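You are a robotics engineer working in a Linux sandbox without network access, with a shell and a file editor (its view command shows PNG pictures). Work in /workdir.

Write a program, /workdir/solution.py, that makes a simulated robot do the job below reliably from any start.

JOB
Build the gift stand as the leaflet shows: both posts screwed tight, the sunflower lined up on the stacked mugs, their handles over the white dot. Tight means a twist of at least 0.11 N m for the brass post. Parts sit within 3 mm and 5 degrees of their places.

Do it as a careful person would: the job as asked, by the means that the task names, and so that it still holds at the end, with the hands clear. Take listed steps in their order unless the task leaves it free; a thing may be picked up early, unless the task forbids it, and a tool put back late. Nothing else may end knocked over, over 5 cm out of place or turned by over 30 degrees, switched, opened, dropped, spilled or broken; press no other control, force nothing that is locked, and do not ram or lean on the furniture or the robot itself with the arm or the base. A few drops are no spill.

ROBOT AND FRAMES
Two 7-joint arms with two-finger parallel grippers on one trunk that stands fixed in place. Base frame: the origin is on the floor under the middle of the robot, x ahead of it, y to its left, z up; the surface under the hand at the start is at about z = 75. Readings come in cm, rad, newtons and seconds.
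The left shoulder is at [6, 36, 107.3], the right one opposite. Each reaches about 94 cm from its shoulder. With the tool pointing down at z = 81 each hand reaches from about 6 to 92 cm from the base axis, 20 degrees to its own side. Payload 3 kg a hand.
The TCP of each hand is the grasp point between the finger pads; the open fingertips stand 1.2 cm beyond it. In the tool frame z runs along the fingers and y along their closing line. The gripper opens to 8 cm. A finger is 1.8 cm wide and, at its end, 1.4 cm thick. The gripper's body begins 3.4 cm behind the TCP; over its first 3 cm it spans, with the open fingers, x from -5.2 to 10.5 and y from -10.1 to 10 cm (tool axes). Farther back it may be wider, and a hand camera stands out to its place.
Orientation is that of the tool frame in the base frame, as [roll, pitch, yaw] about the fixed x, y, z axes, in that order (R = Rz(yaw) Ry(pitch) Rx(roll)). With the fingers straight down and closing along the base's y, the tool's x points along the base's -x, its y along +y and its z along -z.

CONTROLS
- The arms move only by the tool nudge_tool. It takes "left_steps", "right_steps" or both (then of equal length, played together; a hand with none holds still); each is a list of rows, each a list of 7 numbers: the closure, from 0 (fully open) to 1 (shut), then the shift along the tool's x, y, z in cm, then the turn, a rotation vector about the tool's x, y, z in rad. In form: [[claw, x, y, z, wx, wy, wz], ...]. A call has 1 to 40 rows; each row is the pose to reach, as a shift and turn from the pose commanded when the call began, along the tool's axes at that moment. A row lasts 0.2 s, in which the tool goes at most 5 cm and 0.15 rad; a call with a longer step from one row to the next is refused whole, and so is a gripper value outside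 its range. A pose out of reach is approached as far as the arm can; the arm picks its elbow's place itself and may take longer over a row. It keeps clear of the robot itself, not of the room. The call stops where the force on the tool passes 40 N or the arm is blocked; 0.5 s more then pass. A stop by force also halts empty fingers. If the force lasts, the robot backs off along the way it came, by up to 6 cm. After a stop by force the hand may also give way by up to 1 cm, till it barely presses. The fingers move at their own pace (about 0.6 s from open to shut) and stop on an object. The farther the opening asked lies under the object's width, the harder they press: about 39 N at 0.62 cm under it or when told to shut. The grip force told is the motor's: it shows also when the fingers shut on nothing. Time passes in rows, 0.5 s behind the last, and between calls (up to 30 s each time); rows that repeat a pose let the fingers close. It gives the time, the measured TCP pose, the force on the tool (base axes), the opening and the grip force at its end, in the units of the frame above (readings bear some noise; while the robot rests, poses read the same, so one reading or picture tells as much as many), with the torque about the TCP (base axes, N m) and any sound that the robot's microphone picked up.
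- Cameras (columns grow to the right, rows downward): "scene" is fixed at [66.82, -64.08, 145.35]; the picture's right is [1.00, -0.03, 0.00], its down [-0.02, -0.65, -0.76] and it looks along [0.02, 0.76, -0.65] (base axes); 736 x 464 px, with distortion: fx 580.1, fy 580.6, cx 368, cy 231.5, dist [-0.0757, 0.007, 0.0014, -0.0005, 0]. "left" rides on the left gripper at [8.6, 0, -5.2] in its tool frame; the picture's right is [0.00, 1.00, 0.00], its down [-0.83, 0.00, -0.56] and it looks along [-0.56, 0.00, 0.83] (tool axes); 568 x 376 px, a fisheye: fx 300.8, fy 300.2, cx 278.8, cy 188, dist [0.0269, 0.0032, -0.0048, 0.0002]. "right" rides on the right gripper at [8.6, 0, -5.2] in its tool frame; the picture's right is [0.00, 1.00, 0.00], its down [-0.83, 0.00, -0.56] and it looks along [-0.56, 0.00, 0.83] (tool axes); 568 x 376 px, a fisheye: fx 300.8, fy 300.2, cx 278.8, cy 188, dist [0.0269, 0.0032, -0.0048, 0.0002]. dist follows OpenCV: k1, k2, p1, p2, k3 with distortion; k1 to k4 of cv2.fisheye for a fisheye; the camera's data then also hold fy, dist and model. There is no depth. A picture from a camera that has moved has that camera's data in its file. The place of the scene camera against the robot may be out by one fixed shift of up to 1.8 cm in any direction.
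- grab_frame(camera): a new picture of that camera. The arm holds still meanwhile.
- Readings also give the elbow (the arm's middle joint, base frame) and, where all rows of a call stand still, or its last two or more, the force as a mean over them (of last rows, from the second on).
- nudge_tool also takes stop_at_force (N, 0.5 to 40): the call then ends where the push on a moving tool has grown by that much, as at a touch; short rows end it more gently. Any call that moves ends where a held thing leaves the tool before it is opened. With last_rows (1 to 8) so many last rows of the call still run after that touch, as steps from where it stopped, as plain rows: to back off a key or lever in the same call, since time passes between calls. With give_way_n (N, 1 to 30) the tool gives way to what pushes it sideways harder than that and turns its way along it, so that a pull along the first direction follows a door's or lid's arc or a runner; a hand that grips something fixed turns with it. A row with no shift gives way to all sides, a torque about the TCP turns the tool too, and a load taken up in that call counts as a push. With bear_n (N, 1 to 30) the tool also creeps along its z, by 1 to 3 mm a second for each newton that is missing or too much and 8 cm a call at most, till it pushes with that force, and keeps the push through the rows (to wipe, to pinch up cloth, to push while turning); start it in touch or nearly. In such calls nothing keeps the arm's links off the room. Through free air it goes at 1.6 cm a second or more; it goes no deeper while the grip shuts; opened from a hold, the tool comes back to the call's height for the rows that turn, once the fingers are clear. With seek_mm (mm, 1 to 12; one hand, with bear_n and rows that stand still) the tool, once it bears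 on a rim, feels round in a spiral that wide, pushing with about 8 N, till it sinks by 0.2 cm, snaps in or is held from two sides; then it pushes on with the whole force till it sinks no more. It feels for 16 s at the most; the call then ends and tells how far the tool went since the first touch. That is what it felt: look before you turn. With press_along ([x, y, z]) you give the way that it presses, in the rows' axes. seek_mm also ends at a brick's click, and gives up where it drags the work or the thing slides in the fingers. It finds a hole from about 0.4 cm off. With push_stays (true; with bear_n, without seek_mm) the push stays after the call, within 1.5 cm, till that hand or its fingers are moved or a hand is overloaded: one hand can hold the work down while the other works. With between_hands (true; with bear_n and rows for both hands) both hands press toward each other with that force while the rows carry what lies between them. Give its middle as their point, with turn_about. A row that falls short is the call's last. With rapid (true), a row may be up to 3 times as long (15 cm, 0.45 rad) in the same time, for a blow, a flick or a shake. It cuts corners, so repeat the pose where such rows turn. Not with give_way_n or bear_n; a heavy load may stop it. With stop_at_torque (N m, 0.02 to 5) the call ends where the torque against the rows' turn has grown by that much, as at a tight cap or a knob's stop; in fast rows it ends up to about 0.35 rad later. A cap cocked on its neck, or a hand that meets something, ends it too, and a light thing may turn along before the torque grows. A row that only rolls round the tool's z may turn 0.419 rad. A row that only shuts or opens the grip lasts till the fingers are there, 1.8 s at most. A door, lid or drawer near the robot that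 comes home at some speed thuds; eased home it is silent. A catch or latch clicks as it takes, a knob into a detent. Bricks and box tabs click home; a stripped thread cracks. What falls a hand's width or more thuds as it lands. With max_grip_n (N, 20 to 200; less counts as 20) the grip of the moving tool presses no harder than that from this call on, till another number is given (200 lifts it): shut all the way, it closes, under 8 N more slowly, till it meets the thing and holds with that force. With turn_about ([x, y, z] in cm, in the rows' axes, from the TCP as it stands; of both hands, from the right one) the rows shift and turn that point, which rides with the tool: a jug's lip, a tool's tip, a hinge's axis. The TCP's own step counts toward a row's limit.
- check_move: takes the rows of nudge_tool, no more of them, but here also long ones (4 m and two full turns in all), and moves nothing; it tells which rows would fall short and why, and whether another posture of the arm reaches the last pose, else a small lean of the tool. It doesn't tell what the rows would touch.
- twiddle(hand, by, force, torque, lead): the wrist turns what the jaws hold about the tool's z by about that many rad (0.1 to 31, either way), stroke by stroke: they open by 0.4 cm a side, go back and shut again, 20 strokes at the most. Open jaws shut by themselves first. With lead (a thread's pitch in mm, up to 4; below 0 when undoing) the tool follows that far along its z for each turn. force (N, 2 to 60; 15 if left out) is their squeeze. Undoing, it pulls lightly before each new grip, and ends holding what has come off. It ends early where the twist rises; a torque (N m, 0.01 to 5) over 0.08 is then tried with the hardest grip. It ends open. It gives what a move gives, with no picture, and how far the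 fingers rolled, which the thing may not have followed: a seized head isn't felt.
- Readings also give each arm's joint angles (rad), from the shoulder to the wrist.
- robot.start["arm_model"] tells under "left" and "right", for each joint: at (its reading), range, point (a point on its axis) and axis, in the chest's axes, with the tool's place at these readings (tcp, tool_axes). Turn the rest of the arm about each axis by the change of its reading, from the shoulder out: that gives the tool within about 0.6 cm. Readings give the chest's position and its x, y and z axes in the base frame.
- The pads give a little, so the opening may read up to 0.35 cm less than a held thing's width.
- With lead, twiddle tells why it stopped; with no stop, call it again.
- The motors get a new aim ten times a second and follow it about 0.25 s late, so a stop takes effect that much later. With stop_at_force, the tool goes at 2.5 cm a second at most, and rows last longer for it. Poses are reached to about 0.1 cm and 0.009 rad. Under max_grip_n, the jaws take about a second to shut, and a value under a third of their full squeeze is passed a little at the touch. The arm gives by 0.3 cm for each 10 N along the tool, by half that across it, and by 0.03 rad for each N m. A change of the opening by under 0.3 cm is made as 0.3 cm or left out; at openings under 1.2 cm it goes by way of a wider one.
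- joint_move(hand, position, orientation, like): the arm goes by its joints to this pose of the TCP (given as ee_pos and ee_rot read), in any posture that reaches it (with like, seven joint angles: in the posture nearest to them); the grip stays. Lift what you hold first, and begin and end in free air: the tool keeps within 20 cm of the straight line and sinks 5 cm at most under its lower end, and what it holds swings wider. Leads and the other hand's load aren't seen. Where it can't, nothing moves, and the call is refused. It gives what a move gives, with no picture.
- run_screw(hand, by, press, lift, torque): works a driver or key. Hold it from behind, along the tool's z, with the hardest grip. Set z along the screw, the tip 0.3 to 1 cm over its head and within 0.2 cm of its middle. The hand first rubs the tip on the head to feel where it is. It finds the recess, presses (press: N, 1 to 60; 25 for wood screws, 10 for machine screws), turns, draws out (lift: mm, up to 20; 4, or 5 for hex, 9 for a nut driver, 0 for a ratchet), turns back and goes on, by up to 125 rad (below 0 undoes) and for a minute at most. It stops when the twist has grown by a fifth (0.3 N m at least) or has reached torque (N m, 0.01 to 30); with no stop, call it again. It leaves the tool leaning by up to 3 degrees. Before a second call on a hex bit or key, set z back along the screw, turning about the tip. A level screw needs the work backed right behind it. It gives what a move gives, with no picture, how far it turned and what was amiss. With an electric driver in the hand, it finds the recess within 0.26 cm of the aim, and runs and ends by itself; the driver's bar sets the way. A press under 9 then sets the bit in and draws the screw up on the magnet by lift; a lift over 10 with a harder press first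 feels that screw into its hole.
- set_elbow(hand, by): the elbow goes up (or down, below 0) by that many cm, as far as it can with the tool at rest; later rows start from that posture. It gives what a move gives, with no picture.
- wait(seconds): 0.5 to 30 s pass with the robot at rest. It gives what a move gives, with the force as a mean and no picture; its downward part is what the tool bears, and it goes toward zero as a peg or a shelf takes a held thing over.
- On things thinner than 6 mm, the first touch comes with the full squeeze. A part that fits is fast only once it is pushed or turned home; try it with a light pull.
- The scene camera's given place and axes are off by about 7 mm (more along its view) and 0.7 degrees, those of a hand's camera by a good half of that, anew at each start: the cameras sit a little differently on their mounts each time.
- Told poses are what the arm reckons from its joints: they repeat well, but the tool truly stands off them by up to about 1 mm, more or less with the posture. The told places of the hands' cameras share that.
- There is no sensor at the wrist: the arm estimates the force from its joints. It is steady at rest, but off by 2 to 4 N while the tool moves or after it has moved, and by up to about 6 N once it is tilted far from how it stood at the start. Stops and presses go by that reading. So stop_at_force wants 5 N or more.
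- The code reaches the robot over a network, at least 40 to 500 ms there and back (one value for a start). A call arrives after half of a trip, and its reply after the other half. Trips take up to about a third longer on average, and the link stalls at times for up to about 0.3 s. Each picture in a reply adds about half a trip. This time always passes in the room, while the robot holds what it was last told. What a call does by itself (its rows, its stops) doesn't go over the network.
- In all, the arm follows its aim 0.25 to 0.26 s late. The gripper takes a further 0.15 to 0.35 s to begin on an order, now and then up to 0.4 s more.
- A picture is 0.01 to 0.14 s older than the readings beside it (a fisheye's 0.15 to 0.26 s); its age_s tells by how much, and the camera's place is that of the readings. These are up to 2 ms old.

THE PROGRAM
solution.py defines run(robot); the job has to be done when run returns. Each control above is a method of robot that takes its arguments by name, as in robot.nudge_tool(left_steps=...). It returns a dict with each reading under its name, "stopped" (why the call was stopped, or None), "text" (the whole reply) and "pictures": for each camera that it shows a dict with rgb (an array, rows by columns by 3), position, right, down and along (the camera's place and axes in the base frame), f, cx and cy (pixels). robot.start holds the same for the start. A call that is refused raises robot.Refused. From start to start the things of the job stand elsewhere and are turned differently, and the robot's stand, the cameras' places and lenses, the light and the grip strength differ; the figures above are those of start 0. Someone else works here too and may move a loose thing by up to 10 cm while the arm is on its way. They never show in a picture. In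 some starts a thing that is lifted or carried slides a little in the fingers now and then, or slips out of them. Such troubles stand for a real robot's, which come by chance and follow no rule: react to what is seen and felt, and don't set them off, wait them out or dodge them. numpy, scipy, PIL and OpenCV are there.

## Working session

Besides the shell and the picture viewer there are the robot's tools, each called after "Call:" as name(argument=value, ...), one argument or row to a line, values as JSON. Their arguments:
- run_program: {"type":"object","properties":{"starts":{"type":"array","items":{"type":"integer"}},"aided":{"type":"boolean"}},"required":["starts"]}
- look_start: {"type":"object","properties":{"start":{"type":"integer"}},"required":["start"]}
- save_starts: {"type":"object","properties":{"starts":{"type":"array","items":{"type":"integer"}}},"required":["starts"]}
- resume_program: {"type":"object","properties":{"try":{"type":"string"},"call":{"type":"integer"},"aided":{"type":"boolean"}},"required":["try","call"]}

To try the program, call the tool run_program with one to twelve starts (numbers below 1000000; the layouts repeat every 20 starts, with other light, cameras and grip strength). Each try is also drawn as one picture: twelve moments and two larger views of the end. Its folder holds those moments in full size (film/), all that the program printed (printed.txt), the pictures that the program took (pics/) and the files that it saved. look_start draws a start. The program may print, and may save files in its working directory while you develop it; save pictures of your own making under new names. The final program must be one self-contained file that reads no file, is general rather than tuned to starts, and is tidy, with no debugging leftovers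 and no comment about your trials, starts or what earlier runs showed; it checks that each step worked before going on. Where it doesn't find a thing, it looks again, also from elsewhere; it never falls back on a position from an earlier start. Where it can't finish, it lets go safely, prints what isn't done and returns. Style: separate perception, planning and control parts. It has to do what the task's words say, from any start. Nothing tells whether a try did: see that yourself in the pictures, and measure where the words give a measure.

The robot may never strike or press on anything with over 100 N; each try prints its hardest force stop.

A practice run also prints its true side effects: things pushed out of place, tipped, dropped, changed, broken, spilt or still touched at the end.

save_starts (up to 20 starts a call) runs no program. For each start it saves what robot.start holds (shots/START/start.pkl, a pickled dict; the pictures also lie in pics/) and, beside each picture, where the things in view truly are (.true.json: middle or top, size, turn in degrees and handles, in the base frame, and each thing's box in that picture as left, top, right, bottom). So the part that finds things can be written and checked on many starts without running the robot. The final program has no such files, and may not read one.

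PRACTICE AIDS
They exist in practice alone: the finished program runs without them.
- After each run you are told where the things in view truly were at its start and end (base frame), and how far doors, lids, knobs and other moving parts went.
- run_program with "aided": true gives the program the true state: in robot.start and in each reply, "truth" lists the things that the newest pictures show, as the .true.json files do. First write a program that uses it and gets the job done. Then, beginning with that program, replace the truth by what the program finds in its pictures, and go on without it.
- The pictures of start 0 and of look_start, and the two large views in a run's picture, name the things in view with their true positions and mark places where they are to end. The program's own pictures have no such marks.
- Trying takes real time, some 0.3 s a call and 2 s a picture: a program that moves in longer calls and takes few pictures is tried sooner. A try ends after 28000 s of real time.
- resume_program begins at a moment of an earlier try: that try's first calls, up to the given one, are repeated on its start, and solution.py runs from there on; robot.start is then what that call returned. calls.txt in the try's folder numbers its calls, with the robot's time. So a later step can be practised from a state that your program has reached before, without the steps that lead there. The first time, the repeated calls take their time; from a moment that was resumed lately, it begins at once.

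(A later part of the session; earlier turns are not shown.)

```bash
cd /workdir && cat src/h_control.py src/c_kit.py src/c_robot.py; cat dev/hooks.py; cat dev/x_drop.py
```

```text
# ======================================================================================
# Control: one hand
# ======================================================================================

MOST_ROWS, WIDEST_TURN = 40, 2.0
TRAVEL_STEP, TRAVEL_TURN = 3.0, 0.12
TOUCH_FORCE = 6.0
LEAST_PLAY = 0.08
STROKE_STEP, THREAD_TURNS, TIGHT_TWIST = 7.5 * DEG, 4, 0.13
GIVE = 0.02


class Mishap(Exception):
    """A step went wrong in a way that looking again and trying again may put right."""

    def __init__(self, what, lost=None):
        super().__init__(what)
        self.lost = lost


class Hand:
    """Moves an arm by tool poses in the base frame, and keeps its latest readings.

    aim is the commanded pose, frame the measured one, and load the part that it holds with its grasp.
    """

    def __init__(self, robot, arm):
        self.robot, self.arm, self.mount = robot, arm, Offset()
        self.load, self.grasp, self.opening = None, None, FULL_OPENING
        self.read(robot.start)
        self.aim = self.frame

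    def read(self, reply):
        position, angles, self.force, self.torque, self.width, self.joints, self.elbow = (
            reply[f"{self.arm.side}_{name}"]
            for name in ("ee_pos", "ee_rot", "force", "wrist_torque", "grip_width", "joint angles", "elbow"))
        self.frame = pose(position, Rotation.from_euler("xyz", angles).as_matrix())
        self.stopped = reply.get("stopped")

    def parts(self, tool=None):
        return self.arm.parts(self.frame if tool is None else tool, self.width)

    def rows(self, poses, openings):
        """The poses as rows for the robot, with turns that grow on past half a revolution."""
        rows, turn = [], np.zeros(3)
        for step, opening in zip(inverse(self.aim) @ np.array(poses), openings):
            short = rotvec_of(step)
            turn = min(short, short - 2 * np.pi * unit(short), key=lambda other: np.linalg.norm(other - turn))
            rows.append([1 - opening / FULL_OPENING, *step[:3, 3].tolist(), *turn.tolist()])
        return {f"{self.arm.side}_steps": rows}

    def play(self, poses, openings=None, **options):
        """Goes through the poses; tells whether the last one was reached without a stop."""
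        openings = openings or [self.opening] * len(poses)
        while poses:
            chunk = list(itertools.takewhile(lambda tool: gap(self.aim, tool)[1] < WIDEST_TURN, poses[:MOST_ROWS]))
            poses, widths, openings = poses[len(chunk):], openings[:len(chunk)], openings[len(chunk):]
            self.read(self.robot.nudge_tool(**self.rows(chunk, widths), **options))
            self.aim = self.reached([self.aim, *chunk]) if self.stopped else chunk[-1]
            self.opening = widths[-1]
            self.check_load()
            distance, angle = gap(self.aim, self.frame)
            if distance > 0.6 or angle > 0.05:
                self.aim = self.frame
                return False
            if self.stopped:
                return False
        return True

    def check_load(self):
        if self.load and (self.width < self.grasp.width / 2 or "left the tool" in (self.stopped or "")):
            part = self.load
            self.unload()
            raise Mishap(f"the {part.name} slipped out of the fingers", lost=part)

    def take(self, part, grasp):
        """Notes a part as held by a grasp, with the fingers having centred it along their closing line."""
        miss = inverse(part.frame @ grasp.tool) @ self.frame
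        held = grasp.tool @ pose(miss[:3, 3] * (1, 0, 1), rot(rotvec_of(miss) * Y))
        self.load, part.carrier, part.local = part, self, inverse(held)
        self.grasp = replace(grasp, width=min(grasp.width, self.width))

    def unload(self):
        if self.load:
            self.load.ride(None)
        self.load = None

    def reached(self, path):
        """The pose on a path that is nearest to the measured one, which is what a stop leaves commanded."""
        poses = [between(a, b, share) for a, b in zip(path, path[1:]) for share in np.linspace(0, 1, 11)]
        return min(poses, key=lambda tool: np.dot(gap(tool, self.frame), (1, 10)))

    def rest(self):
        """Lets the arm come to rest, and brings the aim toward the pose that is then measured."""
        self.read(self.robot.wait(seconds=0.8))
        self.aim = between(self.aim, self.frame, 0.3)
        self.check_load()

    def grip(self, opening):
        if opening != self.opening:
            self.play([self.aim], [opening])

    def release(self, opening, retreat):
        self.unload()
        self.grip(opening)
        self.slide(shifted(self.aim, retreat), force=10.0)

    def wrench(self):
        """The level force on the tool and the torque about the vertical, at rest."""
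        self.read(self.robot.wait(seconds=0.5))
        return np.r_[self.force[:2], self.torque[2]]

    def bear(self, poses, force, **options):
        """Goes through poses while bearing down with a force."""
        self.play(poses, bear_n=force, press_along=(-Z @ self.aim[:3, :3]).tolist(), **options)
        self.aim = self.frame

    def slide(self, goal, step=0.5, force=None):
        """Goes straight to a pose, or until the push has grown by a force; tells whether it got there."""
        distance, angle = gap(self.aim, goal)
        count = int(max(distance / step, angle / (0.1 * min(step, 1)))) + 1
        poses = [between(self.aim, goal, share) for share in np.linspace(0, 1, count + 1)[1:]]
        return self.play(poses, **({"stop_at_force": force} if force else {}))

    def feel_down(self):
        """Lowers the fingertips a little further, till they touch, and eases them off."""
        self.slide(shifted(self.aim, -0.6 * Z), 0.06, TOUCH_FORCE)
        self.slide(shifted(self.aim, (self.frame[2, 3] + 0.04 - self.aim[2, 3]) * Z))

    def lift(self, height):
        if not self.slide(shifted(self.aim, height * Z), force=15.0):
            raise Mishap(f"the {self.load.name} did not come free")

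    def lower(self, goal, seat):
        """Lowers the load into a seat, whose heights count from a tool pose; tells whether it went in."""
        def seated():
            return self.frame[2, 3] - goal[2, 3] < seat.rest + 0.22

        heights = [seat.rim + 0.4]
        while heights[-1] > seat.last:
            sliding = seat.rest + 0.6 < heights[-1] < seat.rim - 0.4
            heights.append(max(heights[-1] - (0.3 if sliding else 0.1), seat.last))
        path = [shifted(goal, height * Z) for height in heights]
        if self.slide(path[0], 0.4, TOUCH_FORCE) and self.play(path[1:], stop_at_force=TOUCH_FORCE):
            return True
        if not self.stopped:
            raise Mishap(f"the {self.arm.side} arm does not reach down to the seat")
        if not seated() and seat.play < LEAST_PLAY and self.frame[2, 3] < path[0][2, 3]:
            self.bear([self.aim] * 2, 8.0, seek_mm=2)
        return seated()

    def set_down(self, table):
        """Lowers the load till it bears on something, and lets go."""
        height = apply(self.load.frame, self.load.shape.corners)[:, 2].min() - table
        self.slide(shifted(self.aim, -height * Z), 0.4, TOUCH_FORCE)
        self.unload()
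        self.grip(min(self.width + 1, FULL_OPENING))

    def drag(self, drag):
        """Bears with the shut fingertips on a thing, draws it along, and rises off it."""
        self.slide(shifted(drag.tool, 0.5 * Z), 0.5, TOUCH_FORCE)
        self.slide(shifted(drag.tool, -0.5 * Z), 0.1, TOUCH_FORCE)
        shares = np.linspace(0, 1, min(MOST_ROWS, int(np.linalg.norm(drag.shift) / 0.25)))
        self.bear([shifted(self.aim, share * drag.shift) for share in shares], TOUCH_FORCE)
        self.slide(shifted(self.aim, STAND_OFF * Z))

    def stroke(self, path, steps, grasp):
        """Turns a post by some steps of a path and lets go; gives the push and the twist that it bore back."""
        behind = min(range(len(path)), key=lambda index: gap(path[index], self.aim)[1])
        shut = [*path[:steps + 1], path[steps]]
        done = self.play([*path[behind::-1], *shut], [grasp.release] * (behind + 1) + [0.0] * len(shut))
        if not done or abs(self.width - grasp.width) > 0.5:
            raise Mishap("a stroke on the post went wrong")
        held = self.wrench()
        self.grip(grasp.release)
        return held - self.wrench()

    def tighten(self, path, grasp):
        """Screws in a post by strokes along a path of poses, a stroke step apart; tells whether it got tight.

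        The path follows the post's push, so as to stay on its axis. Once the post is home, the fingers slip on it.
        """
        longest, felt = len(path) - 1, 0
        running = [longest] * round(THREAD_TURNS * 2 * np.pi / STROKE_STEP / longest)
        tightening = [max(2, min(longest, 8) - count % 4) for count in range(24)]
        for count, steps in enumerate(running + tightening, 1 - len(running)):
            *push, twist = self.stroke(path, steps, grasp)
            path = [shifted(tool, GIVE * np.r_[push, 0]) for tool in path]
            felt += count > 0 and twist > TIGHT_TWIST
            if felt >= 2 and count >= 3:
                return True
        return False

    def along(self, waypoints):
        legs = zip([self.aim, *waypoints], waypoints)
        return [tool for start, end in legs for tool in (*self.arm.leg(start, end, TRAVEL_STEP, TRAVEL_TURN), end)]

    def reaches(self, poses):
        rows = self.rows(poses[::-(len(poses) // MOST_ROWS + 1)][::-1], itertools.repeat(self.opening))
        return "fall short" not in self.robot.check_move(**rows)["text"]

    def travel(self, goal, room):
        """Goes to a pose by a way that keeps clear of the room; tells whether there was one."""
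        ways = routes(room, self.arm, self.aim, goal, self.width, self.load)
        paths = (self.along(waypoints) for waypoints in itertools.islice(ways, 8))
        path = next(filter(self.reaches, paths), None)
        if path and not self.play(path):
            raise Mishap(f"the {self.arm.side} arm was stopped on its way")
        return path is not None

    def twisted(self):
        """Whether the shoulder or the wrist stands the wrong way round, or the elbow is not where plans expect it."""
        astray = np.linalg.norm(self.elbow - self.arm.posture(self.frame).elbow)
        return abs(self.joints[0]) > 2 or self.joints[5] < SINGULAR_BEND or astray > 24

    def untwist(self, goal):
        """Goes by the joints, through free air, to a pose in which the elbow is up."""
        like = [0.0, 0.0, 0.0, 2.2, 0.0, 1.0, -float(self.arm.posture(goal).roll)]
        angles = Rotation.from_matrix(goal[:3, :3]).as_euler("xyz").tolist()
        with contextlib.suppress(self.robot.Refused):
            self.read(self.robot.joint_move(
                hand=self.arm.side, position=goal[:3, 3].tolist(), orientation=angles, like=like))
            self.aim = self.frame
            self.check_load()


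# ======================================================================================
# The kit: the shapes of its parts, each standing on z = 0 of its own frame
# ======================================================================================

STUDS = [(3.6, 5.0), (3.6, -5.0)]
RECESS = (-1.4, 0.0)
SLOTS = [(-1.6, y) for y in (7.6, -7.6, 10.6, -10.6)]
BASE_HEIGHT, RECESS_DEPTH, SLOT_DEPTH, MUG_PITCH = 2.0, 0.5, 1.2, 4.5
BASE = Shape(
    [block(11.6, 26, -BASE_HEIGHT, 0), *(rod(0.55, 0, 1.2, stud) for stud in STUDS)],
    rectangle((0, 0, 0), 5.8 * X, 13 * Y, 0.8),
    circle((-1.4, -4.3, 0.04), 1.2, 24, contrast=LIGHTER),
    *(rectangle((*slot, 0), 3.56 * X, 0.3 * Y, contrast=-LIGHTER) for slot in SLOTS))

POST = Shape(
    [rod(1.55, 0, 3), rod(0.92, 3, 16.3), rod(2.1, 16.3, 19.1), rod(0.66, 19.1, 20.6)],
    flanks(1.55, 0, 2.9, 0.2, contrast=-MORE_BLUE),
    flanks(0.92, 3.3, 15.9, 0.6, contrast=-MORE_BLUE),
    flanks(2.1, 16.5, 19.1, 0.25, contrast=-MORE_BLUE),
    flanks(0.66, 19.1, 20.2, 0.25, contrast=-MORE_BLUE),
    circle((0, 0, 0), 1.55, 16, contrast=-MORE_BLUE),
    circle((0, 0, 19.1), 2.1, 20))

HANDLE = Shape(
    [rod(5.5, 0, 5), block(1.8, 0.6, 1.1, 4.5, (3.6, 0))],
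    tube(oval((2.75, 0, 2.83), 1.52 * X, 1.4 * Z, 14, 1.25, radius=0.3)))
MUG = Shape(
    HANDLE.solids,
    tube(circle((0, 0, 5), 5.09, 36, radius=0.22, contrast=LIGHTER)),
    HANDLE.outline,
    flanks(5.5, 0.6, 4.5),
    *(line((2.66, y, 0.6), (2.66, y, 4.5), unit([-0.2, y, 0]), face=unit([2.66, y, 0])) for y in (0.72, -0.72)))

COASTER = Shape(
    [block(7, 0.5, 0, 7)],
    *(oval(3.5 * Z + 0.25 * face, 1.25 * X, 1.25 * Z, 24, contrast=-LIGHTER, face=face) for face in (Y, -Y)),
    *(line(3.5 * Z + out - run + depth * face, 3.5 * Z + out + run + depth * face, outward, **look)
      for face in (Y, -Y) for out, run in sides_of(3.5 * X, 3.5 * Z) for depth, outward, look in (
          (0.15, face, dict(contrast=-MORE_BLUE, face=unit(out))), (0.25, unit(out), dict(face=-unit(out))))))

SPOON = Shape(
    [rod(0.57, 0, 7.2), rod(1.3, 7.2, 7.5), block(1.7, 0.3, 7.5, 9.6), block(1.1, 0.2, 9.6, 10.4)],
    contour([0.28 * Z] * 6, [heading(n * np.pi / 6) for n in range(6)], -Z, radius=0.28),
    flanks(0.57, 0.3, 7.1),
    *(circle(height * Z, 1.3, 16) for height in (7.2, 7.52)),
    oval((0, 0, 8.9), 1.5 * Z, 0.86 * X, 24, 2.6, radius=0.1))

PIN_HOLES, SPOON_HOLES = (5.0, -5.0), (8.0, -8.0, 10.7, -10.7)
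BAR = Shape(
    [block(2.4, 24.4, 0, 1.2)],
    box_edges(block(2.4, 24.4, 0, 1.2), contrast=LIGHTER),
    *(circle((0, y, 1.2), 0.75, 12, contrast=-LIGHTER) for y in PIN_HOLES + SPOON_HOLES))


def boxes(*solids):
    return Shape(solids, *(box_edges(solid) for solid in solids))


BAR_REST = boxes(block(5, 1, 0, 1.2, (0, 6)), block(5, 1, 0, 1.2, (0, -6)), block(1, 11, 0, 0.4, (2, 0)))
POST_RACK = boxes(block(11.6, 5, 0, 4))
SPOON_RACK = boxes(block(13, 3, 0, 4.5))
COASTER_RACK = boxes(block(9, 13.2, 0, 1.6))
LEAFLET = Shape([block(0.4, 42, 0, 29.7, (0.2, 0))], rectangle(14.85 * Z, 21 * Y, 14.85 * Z, 1.5, contrast=LIGHTER))
LEAFLET_LEAN = 25 * DEG

# Each rack with the name and the shape of what it holds, and the places of those parts in it.
RACKS = {
    "post rack": (POST_RACK, "post", POST, [(x, 0, 0.4) for x in (-3.4, 3.4)]),
    "spoon rack": (SPOON_RACK, "spoon", SPOON, [(x, 0, 0.4) for x in (-4.95, -1.65, 1.65, 4.95)]),
    "coaster rack": (COASTER_RACK, "coaster", COASTER, [(0, y, 0.4) for y in (-4.95, -1.65, 1.65, 4.95)])}
MUG_HUES = {"green mug": 122, "teal mug": 178, "blue mug": 217, "orange mug": 23}


@dataclass(eq=False)
class Step:
    """Parts that are alike, and their places in the frame of what carries them."""
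    names: list
    places: list
    carrier: str = "base"


STEPS = [
    Step(["post 1", "post 2"], [pose((*stud, 0)) for stud in STUDS]),
    *(Step([name], [upright((*RECESS, level * MUG_PITCH - RECESS_DEPTH), -np.pi / 2)])
      for level, name in enumerate(MUG_HUES)),
    Step([f"coaster {n}" for n in (1, 2, 3, 4)], [pose((*slot, -SLOT_DEPTH)) for slot in SLOTS]),
    Step(["bar"], [pose((3.6, 0, 19.05))]),
    Step([f"spoon {n}" for n in (1, 2, 3, 4)], [pose((0, y, -6.0)) for y in SPOON_HOLES], "bar")]
PARTS = [name for step in STEPS for name in step.names]


def step_of(name):
    return next(step for step in STEPS if name in step.names)


# ======================================================================================
# The robot's shape
# ======================================================================================

FULL_OPENING, FINGER_TIP = 8.0, 1.2
CAMERA = pose((8.64, 0, -5.22), rot(-Y * 34.2 * DEG) @ rot(Z * np.pi / 2))
FINGER = [(1.45, -0.5, FINGER_TIP), (1.75, -1.1, -0.5), (2.1, -1.8, -1.1), (2.5, -3.5, -1.8)]
HAND_BODY = [Solid((-1.7, -10.2, -5), (1.7, 10.2, -3.4)), Solid((-2.5, -10.2, -7.5), (2.5, 10.2, -5)),
             Solid((-3.1, -10.3, -12.6), (3.1, 10.3, -7.5)), Solid((-5.3, -1.7, -9.4), (-2, 1.7, -4.7)),
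             Solid((7.4, -1.3, -8.4), (11, 1.3, -5)), Solid((3, -0.6, -10), (8, 0.6, -7)), rod(9, -25, -12.6)]

# The edges of the open fingers' pads, as the hand's own camera sees them.
PADS = Shape(
    [block(0.1, 0.1, -20, -19)],
    *(edge for side in (4.9, -4.9) for edge in (
        line((0.875, side, -0.5), (0.875, side, 0.91), side * Y, 0.17, contrast=-LIGHTER),
        line((0.875, side, -0.5), (-0.875, side, -0.5), side * Y, 0.2, contrast=-LIGHTER),
        line((0.875, 0.84 * side, 0.91), (0.875, side, 0.91), X + Z, 0.15),
        line((-1.04, 0.84 * side, -0.5), (-1.04, side, -0.5), -X - Z, 0.2))))


@lru_cache
def hand_shape(opening):
    return Shape([Solid((-0.9, side * opening / 2, back), (0.9, side * (opening / 2 + thickness), front))
                  for side in (1, -1) for thickness, back, front in FINGER] + HAND_BODY)


# ---- dev hooks
import pickle, time, base64, traceback, zlib
np.set_printoptions(precision=2, suppress=True, linewidth=200)
def tw(f): return np.r_[f[:3, 3], rotvec_of(f) / DEG].round(2)
SHAPES = {k: v for k, v in list(globals().items()) if isinstance(v, Shape)}
def sname(sh): return next((k for k, v in SHAPES.items() if v is sh), None) or [(s.low, s.high, s.round) for s in sh.solids]
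def unname(n): return SHAPES[n] if isinstance(n, str) else Shape([Solid(*s) for s in n])
class Spy:
    def __init__(s, robot): s.robot, s.n, s.t, s.truth, s.log = robot, CALL0, 0, None, open('log.txt', 'w')
    def __getattr__(s, k):
        f = getattr(s.robot, k)
        if k in ('start', 'Refused'): return f
        def call(**kw):
            s.n += 1
            if s.t > 3600: raise SystemError('dev time cap')
            r = f(**kw); s.text = [l for l in r.get('text', '').split('\n') if not l.startswith(('left_', 'right_', 'chest', 'time')) or 'angles' in l]; s.t = r.get('time_s', s.t); s.truth = r.get('truth') or s.truth
            side = next((x for x in ('left', 'right') if x + '_steps' in kw), None)
            if k == 'check_move':
                if 'fall short' in r['text']: say('check:', r['text'][:300].replace('\n', ' '))
            elif side:
                rows = kw[side + '_steps']
                say('   ', side[0], len(rows), 'c%.2f' % rows[-1][0], {a: b for a, b in kw.items() if 'steps' not in a} or '', r[side + '_ee_pos'], 'F', r[side + '_force'], 'T', r[side + '_wrist_torque'], 'w', r[side + '_grip_width'], 'J', np.round(r[side + '_joint angles'], 1), 'E%.0f' % np.linalg.norm(r[side + '_elbow'] - ARMS[side == 'right'].posture(pose(r[side + '_ee_pos'], Rotation.from_euler('xyz', r[side + '_ee_rot']).as_matrix())).elbow), (r['stopped'] or '').replace('the force on the tool changed by as much as was asked; the commanded pose now lies on the row\'s line, as far along as the tool got', 'force'), *[l for l in r['text'].split('\n') if 'sound' in l or 'hear' in l])
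            return r
        return call
def say(*a):
    print('#%d %.0fs' % (SPY.n, SPY.t), *a, file=SPY.log, flush=True)
def state(job):
    return dict(things={n: (sname(t.shape), t.frame) for n, t in job.things.items()}, mount=job.mount.frame, riding={n: t.carrier.name for n, t in job.things.items() if isinstance(t.carrier, Thing)},
                rest={k: v for k, v in vars(job).items() if k not in ('robot', 'mount', 'hands', 'things', 'tried', 'loose_post', 'lost')}, lost=[(t.name, sname(t.shape), t.frame) for t in job.lost], loose=job.loose_post and job.loose_post.name,
                hands={a.side: dict(mount=h.mount.frame, aim=h.aim, tool=h.frame, width=h.width, opening=h.opening, load=h.load and (h.load.name, h.load.local)) for a, h in job.hands.items()})
def restore(job, S):
    job.things.update({n: Thing(n, unname(s), f) for n, (s, f) in S['things'].items()}); job.mount.frame = S['mount']; vars(job).update(S['rest'])
    for a, h in job.hands.items():
        d = S['hands'][a.side]; h.mount.frame, h.aim, h.opening = d['mount'], d['aim'], d['opening']
    job.lost = [Thing(n, unname(s), f) for n, s, f in S.get('lost', [])]
    for n, c in S['riding'].items(): job.things[n].ride(job.things[c])
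    job.placed = {n: next(q for st in STEPS for q in st.places if np.allclose(p, q)) for n, p in job.placed.items()}; job.loose_post = job.things.get(S.get('loose'))
def truth_of(t):
    key = t.name.split()[0] + (' st' if 'mug' in t.name else '')
    c = [x for x in SPY.truth or [] if key.replace('bar', 'bamboo bar').replace('post', 'brass post') in x['name']]
    if not c: return ''
    x = min(c, key=lambda x: np.linalg.norm(np.array(x['centre']) - t.centre))
    return 'TRUE %s yaw %s tilt %s z %s' % (x['centre'], x['yaw'], x.get('tilt'), x.get('foot_top_z'))
def hook(owner, name, before=None, after=None):
    f = owner[name] if isinstance(owner, dict) else getattr(owner, name)
    def g(*a, **k):
        x = before(*a, **k) if before else None
        r = f(*a, **k)
        if after: after(r, x, *a, **k)
        return r
    owner.__setitem__(name, g) if isinstance(owner, dict) else setattr(owner, name, g)
def desc(a):
    R = a.tool[:3, :3]; f = R[:, 2]; up = R[:, 0] @ (unit(f * [1, 1, 0]) if np.hypot(*f[:2]) > .05 else X) > 0
    return '%s az%.0f p%.0f%s w%.1f s%.1f' % (a.arm.side[0], np.arctan2(*(f if np.hypot(*f[:2]) > .05 else R[:, 0])[1::-1]) / DEG, np.arccos(min(1, -f[2])) / DEG, 'U' if up else 'D', a.grasp.width, a.score)
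def save_view(v, _, job, hand=None):
    pickle.dump(dict(pic=v.picture, cam=hand.arm.side if hand else 'scene', state=state(job), truth=SPY.truth), open('v%04d.pkl' % SPY.n, 'wb'))
def checkpoint(job, step):
    pickle.dump(state(job), open('s%04d.pkl' % SPY.n, 'wb')); say('STEP', step.names[0], 'cpu %.0f' % time.process_time())
    if STOP_AT and STOP_AT in step.names[0]: raise SystemError('dev stop')
hook(Job, 'look', None, save_view)
hook(Job, 'work_on', checkpoint)
hook(Job, 'approach', lambda j, p, a: say('approach', p.name, desc(a)))
hook(Job, 'put', lambda j, h, a, *r: say('put', h.load.name, desc(a), tw(a.frame), 'w', h.width))
hook(Job, 'search', lambda j, a: (pickle.dump(state(j), open('s%04d.pkl' % SPY.n, 'wb')), say('SEARCH', a, 'cpu %.0f' % time.process_time())))
hook(globals(), 'find_part', None, lambda r, _, v, p, reach: (say('FIND', p.name, r, tw(p.frame), 'tilt %.0f' % (tilt_of(p.frame) / DEG), p.carrier and p.carrier.name, truth_of(p), 'cpu %.0f' % time.process_time()), print('#%d' % SPY.n, 'FIND', p.name, r, p.centre.round(), 'tilt %.0f' % (tilt_of(p.frame) / DEG), p.carrier and p.carrier.name)))
hook(Job, 'rescue', lambda j, p: (pickle.dump(state(j), open('s%04d.pkl' % SPY.n, 'wb')), say('RESCUE', p.name)), lambda r, _, j, p: print('#%d' % SPY.n, 'RESCUE', p.name, r))
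hook(Job, 'deliver', lambda j, h: say('DELIVER', h.load.name, h.arm.side, 'cpu %.0f' % time.process_time()), lambda r, _, j, h: print('#%d' % SPY.n, 'DELIVERED'))
hook(Job, 'seize', None, lambda h, _, j, p, a: say('seized', p.name, h.arm.side, h.width, truth_of(p)))
hook(Job, 'back_off', lambda j, h: h.aim, lambda r, a, j, h: say('back_off', h.aim[:3, 3] - a[:3, 3]))
hook(globals(), 'find_bowl', lambda v, p: p.frame, lambda r, f, v, p: say('bowl', tw(inverse(f) @ p.frame)[5]))
hook(Job, 'draw_out', lambda j, b: say('draw_out'))
hook(Hand, 'lower', None, lambda r, _, h, g, s: say('lower', r, 'dz %.2f' % (h.frame[2, 3] - g[2, 3]), 'F', h.force))
hook(Job, 'watch', None, lambda r, _, j, h, a: say('watch', r and ((r.frame @ CAMERA)[:3, 3] - h.load.centre).round()))
hook(globals(), 'track_seated', None, lambda r, _, v, p, e: say('seated', p.name, '%.2f' % r, 'off', np.r_[p.centre - p.at(e).centre, tw(inverse(e) @ p.frame)[3:]].round(2), truth_of(p)))
hook(globals(), 'find_kit', lambda v, t: set(t), lambda r, had, v, t: had != {'base'} and say('found', [(n, tw(t[n].frame)) for n in t if n not in had]))
hook(globals(), 'track_resting', lambda v, p, *a: p.frame, lambda r, f, v, p, *a: say('resting', p.name, '%.2f' % r, tw(p.frame), 'moved', tw(inverse(f) @ p.frame), truth_of(p)))
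hook(globals(), 'track_held', lambda v, p: p.frame, lambda r, f, v, p: say('held', p.name, '%.2f' % r, tw(p.frame), 'moved', tw(inverse(f) @ p.frame), truth_of(p)))
hook(globals(), 'track_carrier', lambda v, b: b.frame, lambda r, f, v, b: say('carrier', b.name, '%.2f' % r, tw(b.frame), 'moved', tw(inverse(f) @ b.frame)[[0, 1, 2, 5]], [x.offset.frame[:3, 3] for x in v[1:]], truth_of(b)))
hook(globals(), 'contest', lambda v, p, rs: [round(evidence(v, r)) for r in rs], lambda r, e, v, p, rs: say('contest', e))
hook(Hand, 'play', None, lambda r, _, h, p, *a, **k: r or h.stopped or say('SHORT', np.round(gap(p[-1], h.frame), 2), SPY.text))
hook(Hand, 'untwist', lambda h, g: h.joints, lambda r, j, h, g: say('UNTWIST', j, h.joints))
TW = []
hook(Hand, 'stroke', None, lambda r, _, h, *a: TW.append('%.1f,%.1f,%.2f' % tuple(r)))
hook(Hand, 'tighten', lambda *a: TW.clear(), lambda r, _, h, p, g: say('tighten', r, len(p), 'drift', (h.aim[:3, 3] - min(p, key=lambda t: gap(t, h.aim)[1])[:3, 3]), *TW))
hook(Mishap, '__init__', lambda e, m, **k: (say('MISHAP', m), print('#%d' % SPY.n, 'MISHAP', m)))
_survey, _run = Job.survey, run
def survey(job):
    if STATE: return restore(job, pickle.loads(zlib.decompress(base64.b64decode(STATE))))
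    _survey(job)
    for n, t in job.things.items(): say(n, tw(t.frame))
    say('mounts', tw(job.mount.frame), *[tw(h.mount.frame) for h in job.hands.values()])
Job.survey = survey
def run(robot):
    global SPY
    SPY = Spy(robot)
    try: _run(SPY)
    except Exception as e: print(repr(e) if isinstance(e, (Mishap, SystemError)) else repr(e)[:150]); say(traceback.format_exc())
    print('calls', SPY.n, 'time', SPY.t, 'cpu %.0f' % time.process_time())

import os, re
START = int(re.findall(r'\d+', os.getcwd())[-1]); RNG = np.random.default_rng(START)
LEAN, SWAY = [(2, .15), (1.5, .25)][START // 20 % 2]
HANDLING[COASTER].seat.sway = SWAY
HANDLING[COASTER].leeway = [(pose(high * Z, rot(X * lean * DEG)), -high) for high in (0, 0.5) for lean in (-LEAN, LEAN)]
_release = Hand.release
def release(h, opening, retreat):
    if h.load and h.load.shape is COASTER:
        a = h.wrench(); h.unload(); h.grip(opening); say('contact', a - h.wrench())
    _release(h, opening, retreat)
Hand.release = release
def drop(job, part, place, early):
    picks = job.source(part).leading(12)
    if not picks: return say('no way', part.name)
    pick = max(picks, key=lambda a: a.score)
    hand = job.approach(part, pick); hand.grip(0.0); hand.take(part, pick.grasp)
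    path = None
    if not early:
        hand.slide(shifted(hand.aim, pick.site.lift * Z), force=15.0); job.park(job.partner(hand))
        goal = shifted(hand.aim, place.position + (HANDLING[part.shape].seat.rim + HOVER) * Z - part.position)
        goal = between(hand.aim, goal, RNG.uniform(.3, .9))
        goal[2, 3] = np.clip(goal[2, 3], hand.aim[2, 3], hand.aim[2, 3] + 6) + 2; goal[0, 3] = min(goal[0, 3], 78); goal[1, 3] = .5 * goal[1, 3] + .5 * hand.aim[1, 3]
        way = next(routes(job.room(part, more=job.partner(hand).parts()), hand.arm, hand.aim, goal, hand.width, part), None)
        path = way and hand.along(way)
        path = path and path[:max(4, int(RNG.uniform(.75, 1.05) * len(path)))]
    if not path or len(path) < 3:
        path = [shifted(hand.aim, z * Z) for z in np.arange(.5, RNG.uniform(.7, 1) * pick.site.lift + 1.6, .5)]
    hand.play(path[:-3]); hand.unload(); hand.play(path[-3:], [min(8, hand.width + .8)] * 3)
    part.frame = hand.frame @ inverse(pick.grasp.tool)
    say('DROP', part.name, 'early' if early else 'late', tw(part.frame))
    job.things.pop(part.name); hand.slide(shifted(hand.aim, 6 * Z), force=10.0)
def build(job):
    step = STEPS[5]
    for n in range(3):
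        try: job.work_on(step)
        except Mishap as m:
            if any(h.load for h in job.hands.values()): raise
            name = next((x for x in step.names if x in str(m)), None)
            if name and job.things[name].carrier is job.base:
                job.placed[name] = min(step.places, key=lambda q: gap(job.base.frame @ q, job.things[name].frame)[0])
            elif m.lost: job.things.pop(m.lost.name); step.names.remove(m.lost.name)
    T = job.things; B = job.base
    bar = STEPS[6].places[0]
    todo = [([T[n] for n in step.names if n not in job.placed], [p.local for p in job.places(step)]),
            ([T[n] for n in STEPS[7].names], [bar @ q for q in STEPS[7].places]), ([T[n] for n in STEPS[7].names], [bar @ q for q in STEPS[7].places]),
            ([T['bar']], [bar]), ([T[n] for n in MUG_HUES], [s.places[0] for s in STEPS[1:5]]), ([T['post 1'], T['post 2']], STEPS[0].places)]
    for parts, places in todo:
        parts = [p for p in parts if p.name in T]
        if not parts: continue
        part = parts[RNG.integers(len(parts))]
        try: drop(job, part, Thing(part.name, part.shape, places[RNG.integers(len(places))], B), RNG.random() < .25)
        except Exception as m:
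            say('drop failed', repr(m))
            for h in job.hands.values():
                if h.load: h.unload(); h.grip(8.0)
    say('VIEWS')
    for hand in job.hands.values():
        hand.grip(FULL_OPENING)
        for eye, *turn in SURVEYS[hand.arm.side]:
            try: job.lead(hand, lookout(hand.arm, job.base.position + 4 * Z + eye, *turn)); job.look(hand)
            except Mishap: pass
    for hand in job.hands.values(): job.park(hand)
    job.look()
Job.build = build
```

```bash
cd /workdir && cat src/e_scene.py
```

```text
# ======================================================================================
# Perception: finding the kit
# ======================================================================================

TABLE_GUESS = np.array([76.0, 0.0, 75.0])
TABLE_REACH = (24, 42)
MOUNT_FREEDOM = freedom((0.4, 0.4, 0.8), 0.01)
SCENE_FREEDOM = freedom(1.0, 0.012)
POSE_FREEDOM = freedom(0.06, 0.001)


def sweep(views, shape, frame, reach, span, step):
    """Guesses for a thing that rests within a reach and a turn of a pose."""
    frames = spins(frame, span, min(0.25, (step + step ** 2) / shape.radius))
    return guesses(views, shape, frames, lattice(reach, step), step)


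def settled(views, thing, tilt=0.0):
    return refitted(views, thing, on_level(thing.frame, tilt=tilt), (4, 3, 2, 2, 2))


def settle(views, thing, tilt=0.0):
    return support(views, settled(views, thing, tilt))


def free_of(others, thing, found):
    """Those of some guesses in which a thing does not reach into the points of others."""
    return (guess for guess in found if separation(thing.at(guess[1]), others, 0) > -0.75)


def narrowed(views, thing, coarse, span, count):
    """Makes the first of some coarse guesses finer, and gives the best few of them as things."""
    others = surface_of(other for other in views[0].things.values() if other.name != thing.name)
    pool = list(itertools.islice(free_of(others, thing, coarse), 10 * count))
    for nearby, keep in ((1.3, 3 * count), (3.5, count)):
        sweeps = ((sweep(views, thing.shape, frame, nearby, span, 0.25), frame) for _, frame in pool)
        finer, pool = [next(free_of(others, thing, found), (-1, frame)) for found, frame in sweeps], []
        for guess in best_first(finer):
            if len(pool) < keep and all(gap(guess[1], frame)[0] > 1 for _, frame in pool):
                pool.append(guess)
    return [thing.at(frame) for _, frame in pool]


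def candidates(views, thing, reach, span=np.pi):
    """Where the pictures may show a thing around its resting pose, as (support, thing), the best first."""
    coarse = sweep(views, thing.shape, thing.frame, reach, span, 0.8)
    found = narrowed(views, thing, coarse, min(span, 1.5 / thing.shape.radius), 6)
    return best_first([(settle(views, other), other) for other in found])


def mug_name(views, mug):
    """Names a mug by the hue of its inner wall."""
    wall = apply(mug.frame, circle((0, 0, 4.0), 4.6, 24)["centre"])
    colours = []
    for view in views:
        seen = view.sees(wall, mug.name) & (np.sum((apply(mug.frame, 4 * Z) - wall) * (view.eye - wall), 1) > 0)
        colours += list(view.sample(view.project(wall)[None])[0][seen])
    hue = cv2.cvtColor(np.float32([[np.median(colours or [ANY], axis=0)]]), cv2.COLOR_RGB2HSV)[0, 0, 0]
    return min(MUG_HUES, key=lambda name: abs(wrap(hue - MUG_HUES[name], 360)))


def find_handle(views, mug, least_turn=0.0):
    """Turns a mug about its axis if its handle shows better elsewhere; one that should show and doesn't counts less."""
    def merit(frame):
        return np.sum(hits(views, Thing(mug.name, HANDLE, frame), 3) - 0.55) + 2 * (gap(frame, mug.frame)[1] < 0.01)

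    best = max(spins(mug.frame, np.pi, 0.05, mug.frame[:3, 2]), key=merit)
    if gap(best, mug.frame)[1] > least_turn:
        mug.frame = best


def find_bowl(views, spoon):
    """Turns a spoon about its axis if its bowl clearly shows better so."""
    contest(views, spoon, [spoon.at(at) for at in (spoon.frame, *spins(spoon.frame, 1.6, 0.2, spoon.frame[:3, 2]))])


def find_base(views):
    return candidates(views, Thing("base", BASE, upright(TABLE_GUESS + BASE_HEIGHT * Z)), TABLE_REACH)[0][1]


def fit_mounts(views, base):
    """Fits the hand cameras' mounts and the base to the edges of the base and of the finger pads."""
    mounts = {view.mount: MOUNT_FREEDOM for view in views}
    pads = [(View(view.picture, view.tool, view.mount, [], {}), Thing("pads", PADS, view.tool)) for view in views]
    pairs = [(view, base) for view in views]
    for item in (*mounts, *(view.offset for view in views)):
        item.frame = pose()
    fit(pairs, {**mounts, base: on_level(base.frame)}, (14, 14, 12, 10, 8, 6, 5, 4, 3))
    loose = {**mounts, base: freedom(1, (0.001, 0.001, 0.05)), **{view.offset: POSE_FREEDOM for view in views}}
    fit(pairs, loose, (3, 2, 2))
    for view in views:
        view.offset.frame = pose()
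    fit(pairs + pads, loose, (8, 6, 5, 4, 3, 2, 2, 2))


def calibrate(views):
    """Gives the base if the cameras can be fitted to it. It takes a first fit to tell its front from its back."""
    for _ in range(2):
        base = find_base(views)
        fit_mounts(views, base)
    if support(views, base) > 0.8:
        return base
    for view in views:
        view.mount.frame = pose()


def assembly(carrier, things):
    """One shape for things that keep their places about a carrier."""
    back = inverse(carrier.frame)
    return Shape(carrier.shape.solids, *(moved(thing.shape.outline, back @ thing.frame) for thing in things))


def calibrate_fixed(view):
    """Fits the fixed camera's mount to the things that the hands' cameras have found."""
    base, things = view.things["base"], view.things.values()
    seen = next(sweep([view], assembly(base, things), base.frame, 6, 0.02, 0.3))[1][:3, 3]
    shift, sight = base.position - seen, unit(seen - view.eye)
    view.mount.frame = pose((shift - sight * np.dot(shift, sight)) @ view.told[:3, :3])
    fit([(view, thing) for thing in things], {view.mount: SCENE_FREEDOM}, (6, 5, 4, 4, 3, 3, 2, 2))


def find_rack(views, things, name, middle):
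    """Adds a rack, and those of its missing parts that show in it."""
    shape, kind, part_shape, places = RACKS[name]
    if name not in things:
        filled = Shape(shape.solids, shape.outline, *(moved(part_shape.outline[::3], pose(at)) for at in places))
        score, rack = candidates(views, Thing(name, filled, middle), TABLE_REACH, np.pi / 2)[0]
        if score < 0.4:
            return
        things[name] = Thing(name, shape, rack.frame)
    missing = [part for part in (f"{kind} {n + 1}" for n in range(len(places))) if part not in things]
    frames = [things[name].frame @ pose(at) for at in places]
    frames = [frame for frame in frames
              if all(gap(frame, other.frame)[0] > 1 for other in things.values() if other.shape is part_shape)]
    if missing:
        parts = [Thing(f"place {n}", part_shape, frame) for n, frame in enumerate(frames)]
        things.update({part.name: part for part in parts})
        scores = [settle(views, part, 0.03) for part in parts]
        for part in parts:
            del things[part.name]
        shown = [part for score, part in zip(scores, parts) if score > max(0.3, sorted(scores)[-len(missing)] - 1e-6)]
        for part, found in zip(missing, shown):
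            things[part] = Thing(part, part_shape, found.frame)
            things[part].ride(things[name])


def mugs_near(views, mug, reach):
    """The mugs that show around a resting pose, as (support, mug) named by their hues, the best first."""
    found = []
    for score, other in candidates(views, mug, reach, 0):
        if score > 0.3:
            find_handle(views, other)
        score, other.name = settle(views, other), mug_name(views, other)
        found.append((score, other))
    return best_first(found)


def bars_near(views, frame, table, reach):
    """Where the bar may lie around a pose, on the table or on its rest, as (support, bar), the best first."""
    frames = [shifted(frame, (table + height - frame[2, 3]) * Z) for height in (0, 1.2)]
    return best_first([found for at in frames for found in candidates(views, Thing("bar", BAR, at), reach, np.pi / 2)])


def find_kit(views, things):
    """Adds what the views show of the kit and is not yet among the things; the base must be there."""
    base = things["base"]
    table = base.position[2] - BASE_HEIGHT
    middle = upright([*TABLE_GUESS[:2], table])
    for name in RACKS:
        find_rack(views, things, name, middle)
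    if not all(name in things for name in MUG_HUES):
        for score, mug in mugs_near(views, Thing("mug", MUG, middle), TABLE_REACH):
            if score > 0.5:
                things.setdefault(mug.name, mug)
    if "bar" not in things:
        score, bar = bars_near(views, middle, table, TABLE_REACH)[0]
        if score > 0.7:
            things["bar"] = bar
    if "rest" not in things:
        score, rest = candidates(views, Thing("rest", BAR_REST, middle), TABLE_REACH)[0]
        if score > 0.8:
            things["rest"] = rest
        elif "bar" in things and things["bar"].position[2] > table + 0.6:
            things["rest"] = Thing("rest", Shape([block(6, 16, -1.2, 0)]), things["bar"].frame)
    if "leaflet" not in things:
        behind = pose(base.position + [18, 0, -BASE_HEIGHT], rot(Y * LEAFLET_LEAN))
        score, leaflet = candidates(views, Thing("leaflet", LEAFLET, behind), (10, 20), 0.35)[0]
        if score > 0.5:
            things["leaflet"] = leaflet


# ======================================================================================
# Perception: keeping track of what was found. Each function tells how well the views bear its result out.
# ======================================================================================

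# The play of a part in its seat: the turns to try, and how uncertain each is about the part's axes.
SEAT_PLAY = {POST: ([0.1 * X, 0.1 * Y], (0.02, 0.02, 0.001)),
             MUG: ([0.1 * X, 0.1 * Y, 0.2 * Z], (0.02, 0.02, 0.1)),
             COASTER: ([0.055 * X, 0.11 * X], (0.03, 0.005, 0.01)),
             BAR: ([0.1 * Y, 0.05 * X], (0.01, 0.02, 0.01)),
             SPOON: ([0.1 * X, 0.1 * Y], (0.02, 0.02, 0.001))}


def metal_views(views, part):
    """For a part of steel or brass: the views with only what is thin and more or less blue than its surroundings."""
    sign = {SPOON: 1, POST: -1}.get(part.shape)
    views = [copy.copy(view) for view in views if sign]
    for view in views:
        red, _, blue = cv2.split(view.image)
        thin = cv2.morphologyEx(sign * (blue - red) / (blue + red + 0.1), cv2.MORPH_TOPHAT, np.ones((25, 25)))
        view.image, view.grains = np.clip(thin - 0.07, 0, 0.25)[..., None] * np.float32(0.7 * sign * MORE_BLUE), {}
    return views


def track_carrier(views, carrier):
    """Refits the base, a rack or the bar with what it carries, and brings the other views in line with the first."""
    if carrier.carrier:
        score = track_carrier(views, carrier.carrier)
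        refitted(views, carrier, freedom(0.1, 0.005), (3, 2, 2))
        return score
    group = [thing for thing in views[0].things.values() if carrier in thing.bearers()]

    def refit(frame):
        carrier.frame = frame
        for view in views:
            view.offset.frame = pose()
        loose = {carrier: freedom((0.3, 0.3, 0.05), (0.0005, 0.0005, 0.02)),
                 **{view.offset: freedom(0.15, 0.001) for view in views[1:]}}
        fit([(view, thing) for view in views for thing in group], loose, (8, 6, 4, 3, 2, 2))
        carrier.frame = upright(carrier.position, yaw_of(carrier.frame))
        return belief(views, *group), carrier.frame

    score, frame = refit(carrier.frame)
    if score < 0.4:
        elsewhere = itertools.islice(sweep(views, assembly(carrier, group), frame, 11, 0.6, 0.5), 3)
        other = best_first([refit(guess) for _, guess in elsewhere])[0]
        score, frame = other if other[0] > 0.6 else refit(frame)
    carrier.frame = frame
    return score


def track_resting(views, part):
    """Refits a part that rests on the table, near where it is thought to be."""
    start, views = part.frame, views + metal_views(views, part)
    nearby = itertools.islice(sweep(views, part.shape, start, 1.5, 0.2 * (part.shape is not MUG), 0.15), 3)
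    contest(views, part, [settled(views, part.at(frame)) for frame in (start, *(guess for _, guess in nearby))])
    if part.shape is MUG and gap(start, part.frame)[0] > 0.4:
        find_handle(views, part)
    return settle(views, part)


def track_held(views, part):
    """Refits a part in the fingers of the hand that took the first view, where it may have slid."""
    tool = views[0].tool

    def rival(frame, shift, turn):
        loose = freedom((shift, 0.08, shift), (0.015, turn, 0.015), inverse(frame) @ tool)
        return refitted(views, part.at(frame), loose)

    frames = spins(part.frame, 0.7, 0.25 / part.shape.radius, tool[:3, 1], tool[:3, 3])
    slid = guesses(views, part.shape, frames, lattice(2.5, 0.2, tool[:3, 0], tool[:3, 2]), 0.2)
    rivals = [rival(frame, 0.3, 0.05) for _, frame in itertools.islice(slid, 4)]
    return contest(views, part, [rival(part.frame, 0.08, 0.01), *rivals])


def track_seated(views, part, seat):
    """Refits a part that should have the pose of its seat, but may lean or still be where it was last seen."""
    turns, looseness = SEAT_PLAY[part.shape]
    askew = [seat @ pose(rotation=rot(sign * turn)) for turn in turns for sign in (1, -1)]
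    rivals = [refitted(views, part.at(frame), freedom(0.12, looseness)) for frame in (seat, part.frame, *askew)]
    contest(views, part, [*rivals, part.at(seat)] if part.shape is COASTER else [part.at(seat), *rivals])
    if part.shape is MUG:
        find_handle(views, part, 0.5)
    return belief(views, part)


# ======================================================================================
# Perception: finding a part again after it fell or was moved
# ======================================================================================

RELIEF_CELL, OVERHANG = 0.3, 4.0

# The ranges of the tilt about its own x, in degrees, in which a part may come to rest.
REPOSES = {POST: [(0, 0), (30, 150)], SPOON: [(30, 150)], COASTER: [(15, 165)], BAR: [(-45, 45)],
           MUG: [(-35, 35), (90, 90)]}


def relief(things, table):
    """Gives a function that tells the height of what a part could lie on under each of some points."""
    heights = np.full((1024, 1024), table, np.float32)

    def cells(points):
        return np.int32((points[..., :2] - TABLE_GUESS[:2]) / RELIEF_CELL + len(heights) / 2 + 0.5)

    solids = [apply(thing.frame, solid.corners()) for thing in things for solid in thing.shape.solids]
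    for corners in sorted(solids, key=lambda corners: corners[:, 2].max()):
        if corners[:, 2].min() < table + OVERHANG:
            cv2.fillConvexPoly(heights, cv2.convexHull(cells(corners)), corners[:, 2].max())
    return lambda points: cv2.remap(heights, np.int16(cells(points)), None, cv2.INTER_NEAREST)


def landings(shape, ground, places):
    """Yields, as (attitude, places of the centre), the ways in which a shape lies lowest over some places."""
    points = shape.surface[::len(shape.surface) // 50]
    step = min(0.25, 1.2 / shape.radius)
    for yaw, (low, high) in itertools.product(np.arange(0, 2 * np.pi, step), REPOSES[shape]):
        tilts = np.linspace(low, high, 1 + 2 * int((high - low) * DEG / step / 2)) * DEG
        attitudes = [pose(rotation=rot(Z * yaw) @ rot(X * tilt)) @ pose(-shape.centre) for tilt in tilts]
        levels = np.array([(ground(places[:, None] + body) - body[:, 2]).max(1)
                           for body in (apply(attitude, points) for attitude in attitudes)])
        lowest = np.argmin(levels, axis=0)
        for index in np.unique(lowest):
            yield attitudes[index], (places + np.outer(levels[index], Z))[lowest == index]


def fall_guesses(views, shape, ground, places):
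    """Yields poses that differ in which a shape may have come to rest, as (agreement, pose), the best first."""
    ways = list(landings(shape, ground, places))
    scores = np.concatenate([agreement(views, shape, [attitude], centres, 0.8)[0] for attitude, centres in ways])
    attitudes = np.float32([attitude for attitude, centres in ways for _ in centres])
    centres = np.concatenate([centres for _, centres in ways])
    while scores.max() > -np.inf:
        index = np.argmax(scores)
        yield scores[index], shifted(attitudes[index], centres[index])
        near = np.flatnonzero(np.linalg.norm(centres - centres[index], axis=1) < 1.3)
        scores[near[attitudes[near, :3, 2] @ attitudes[index, :3, 2] > 0.5]] = -np.inf


def loosely_fitted(views, part):
    return refitted(views, part, freedom(0.5, 0.1, pose(part.shape.centre)), (6, 4, 3, 2, 2))


def free_seats(things, part):
    """The part in each seat, in its rack or on the stand, that no other one is in."""
    seats = [(name, pose(at)) for name, (*_, shape, places) in RACKS.items() if shape is part.shape for at in places]
    seats += [(step_of(part.name).carrier, place) for place in step_of(part.name).places]
    seated = [Thing(part.name, part.shape, place, things[name]) for name, place in seats if name in things]
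    return [one for one in seated if is_single(things, one)]


def in_seats(views, part):
    """The part in each free seat in which the views show it."""
    return [one for one in free_seats(views[0].things, part)
            if min(track_seated(views, one, one.frame), support(views, one)) > 0.45]


def fallen(views, part, reach):
    """The part in each pose within a reach of where it last was in which the views show it."""
    things, metal = views[0].things, metal_views(views, part)
    ground = relief([thing for thing in things.values() if thing is not part], things["base"].position[2] - BASE_HEIGHT)
    coarse = fall_guesses(metal or views, part.shape, ground, part.centre * (1, 1, 0) + lattice(reach, 0.8))
    found = narrowed(metal or views, part, coarse, 1.5 / part.shape.radius, 14 if part.shape is SPOON else 7)
    found = [loosely_fitted(metal or views, one) for one in (part.at(part.frame), *found)]
    return [one for one in found if is_single(things, one) and support(metal or views, one) > (0.4 if metal else 0.52)]


def is_single(things, part):
    """Whether a part is not just another one of its kind, in that one's place."""
    return all(np.linalg.norm(part.centre - other.centre) > 1.2 for other in things.values()
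               if other.shape is part.shape and other.name != part.name)


def find_part(views, part, reach):
    """Looks for a part in its seats or else within a reach of where it last was; tells whether it was found."""
    found = in_seats(views, part) or fallen(views, part, reach)
    found = [one for one in found if part.shape is not MUG or mug_name(views, one) == part.name]
    if not found:
        return False
    views = views + metal_views(views, part) * (found[0].carrier is None)
    best = max(found, key=lambda one: evidence(views, one))
    if part.shape is MUG:
        find_handle(views, best)
    if part.shape is SPOON:
        find_bowl(views, best)
    frame, part.carrier = loosely_fitted(views, best).frame, best.carrier
    part.frame = frame if tilt_of(frame) > 0.035 else upright(frame[:3, 3], yaw_of(frame))
    return True
```

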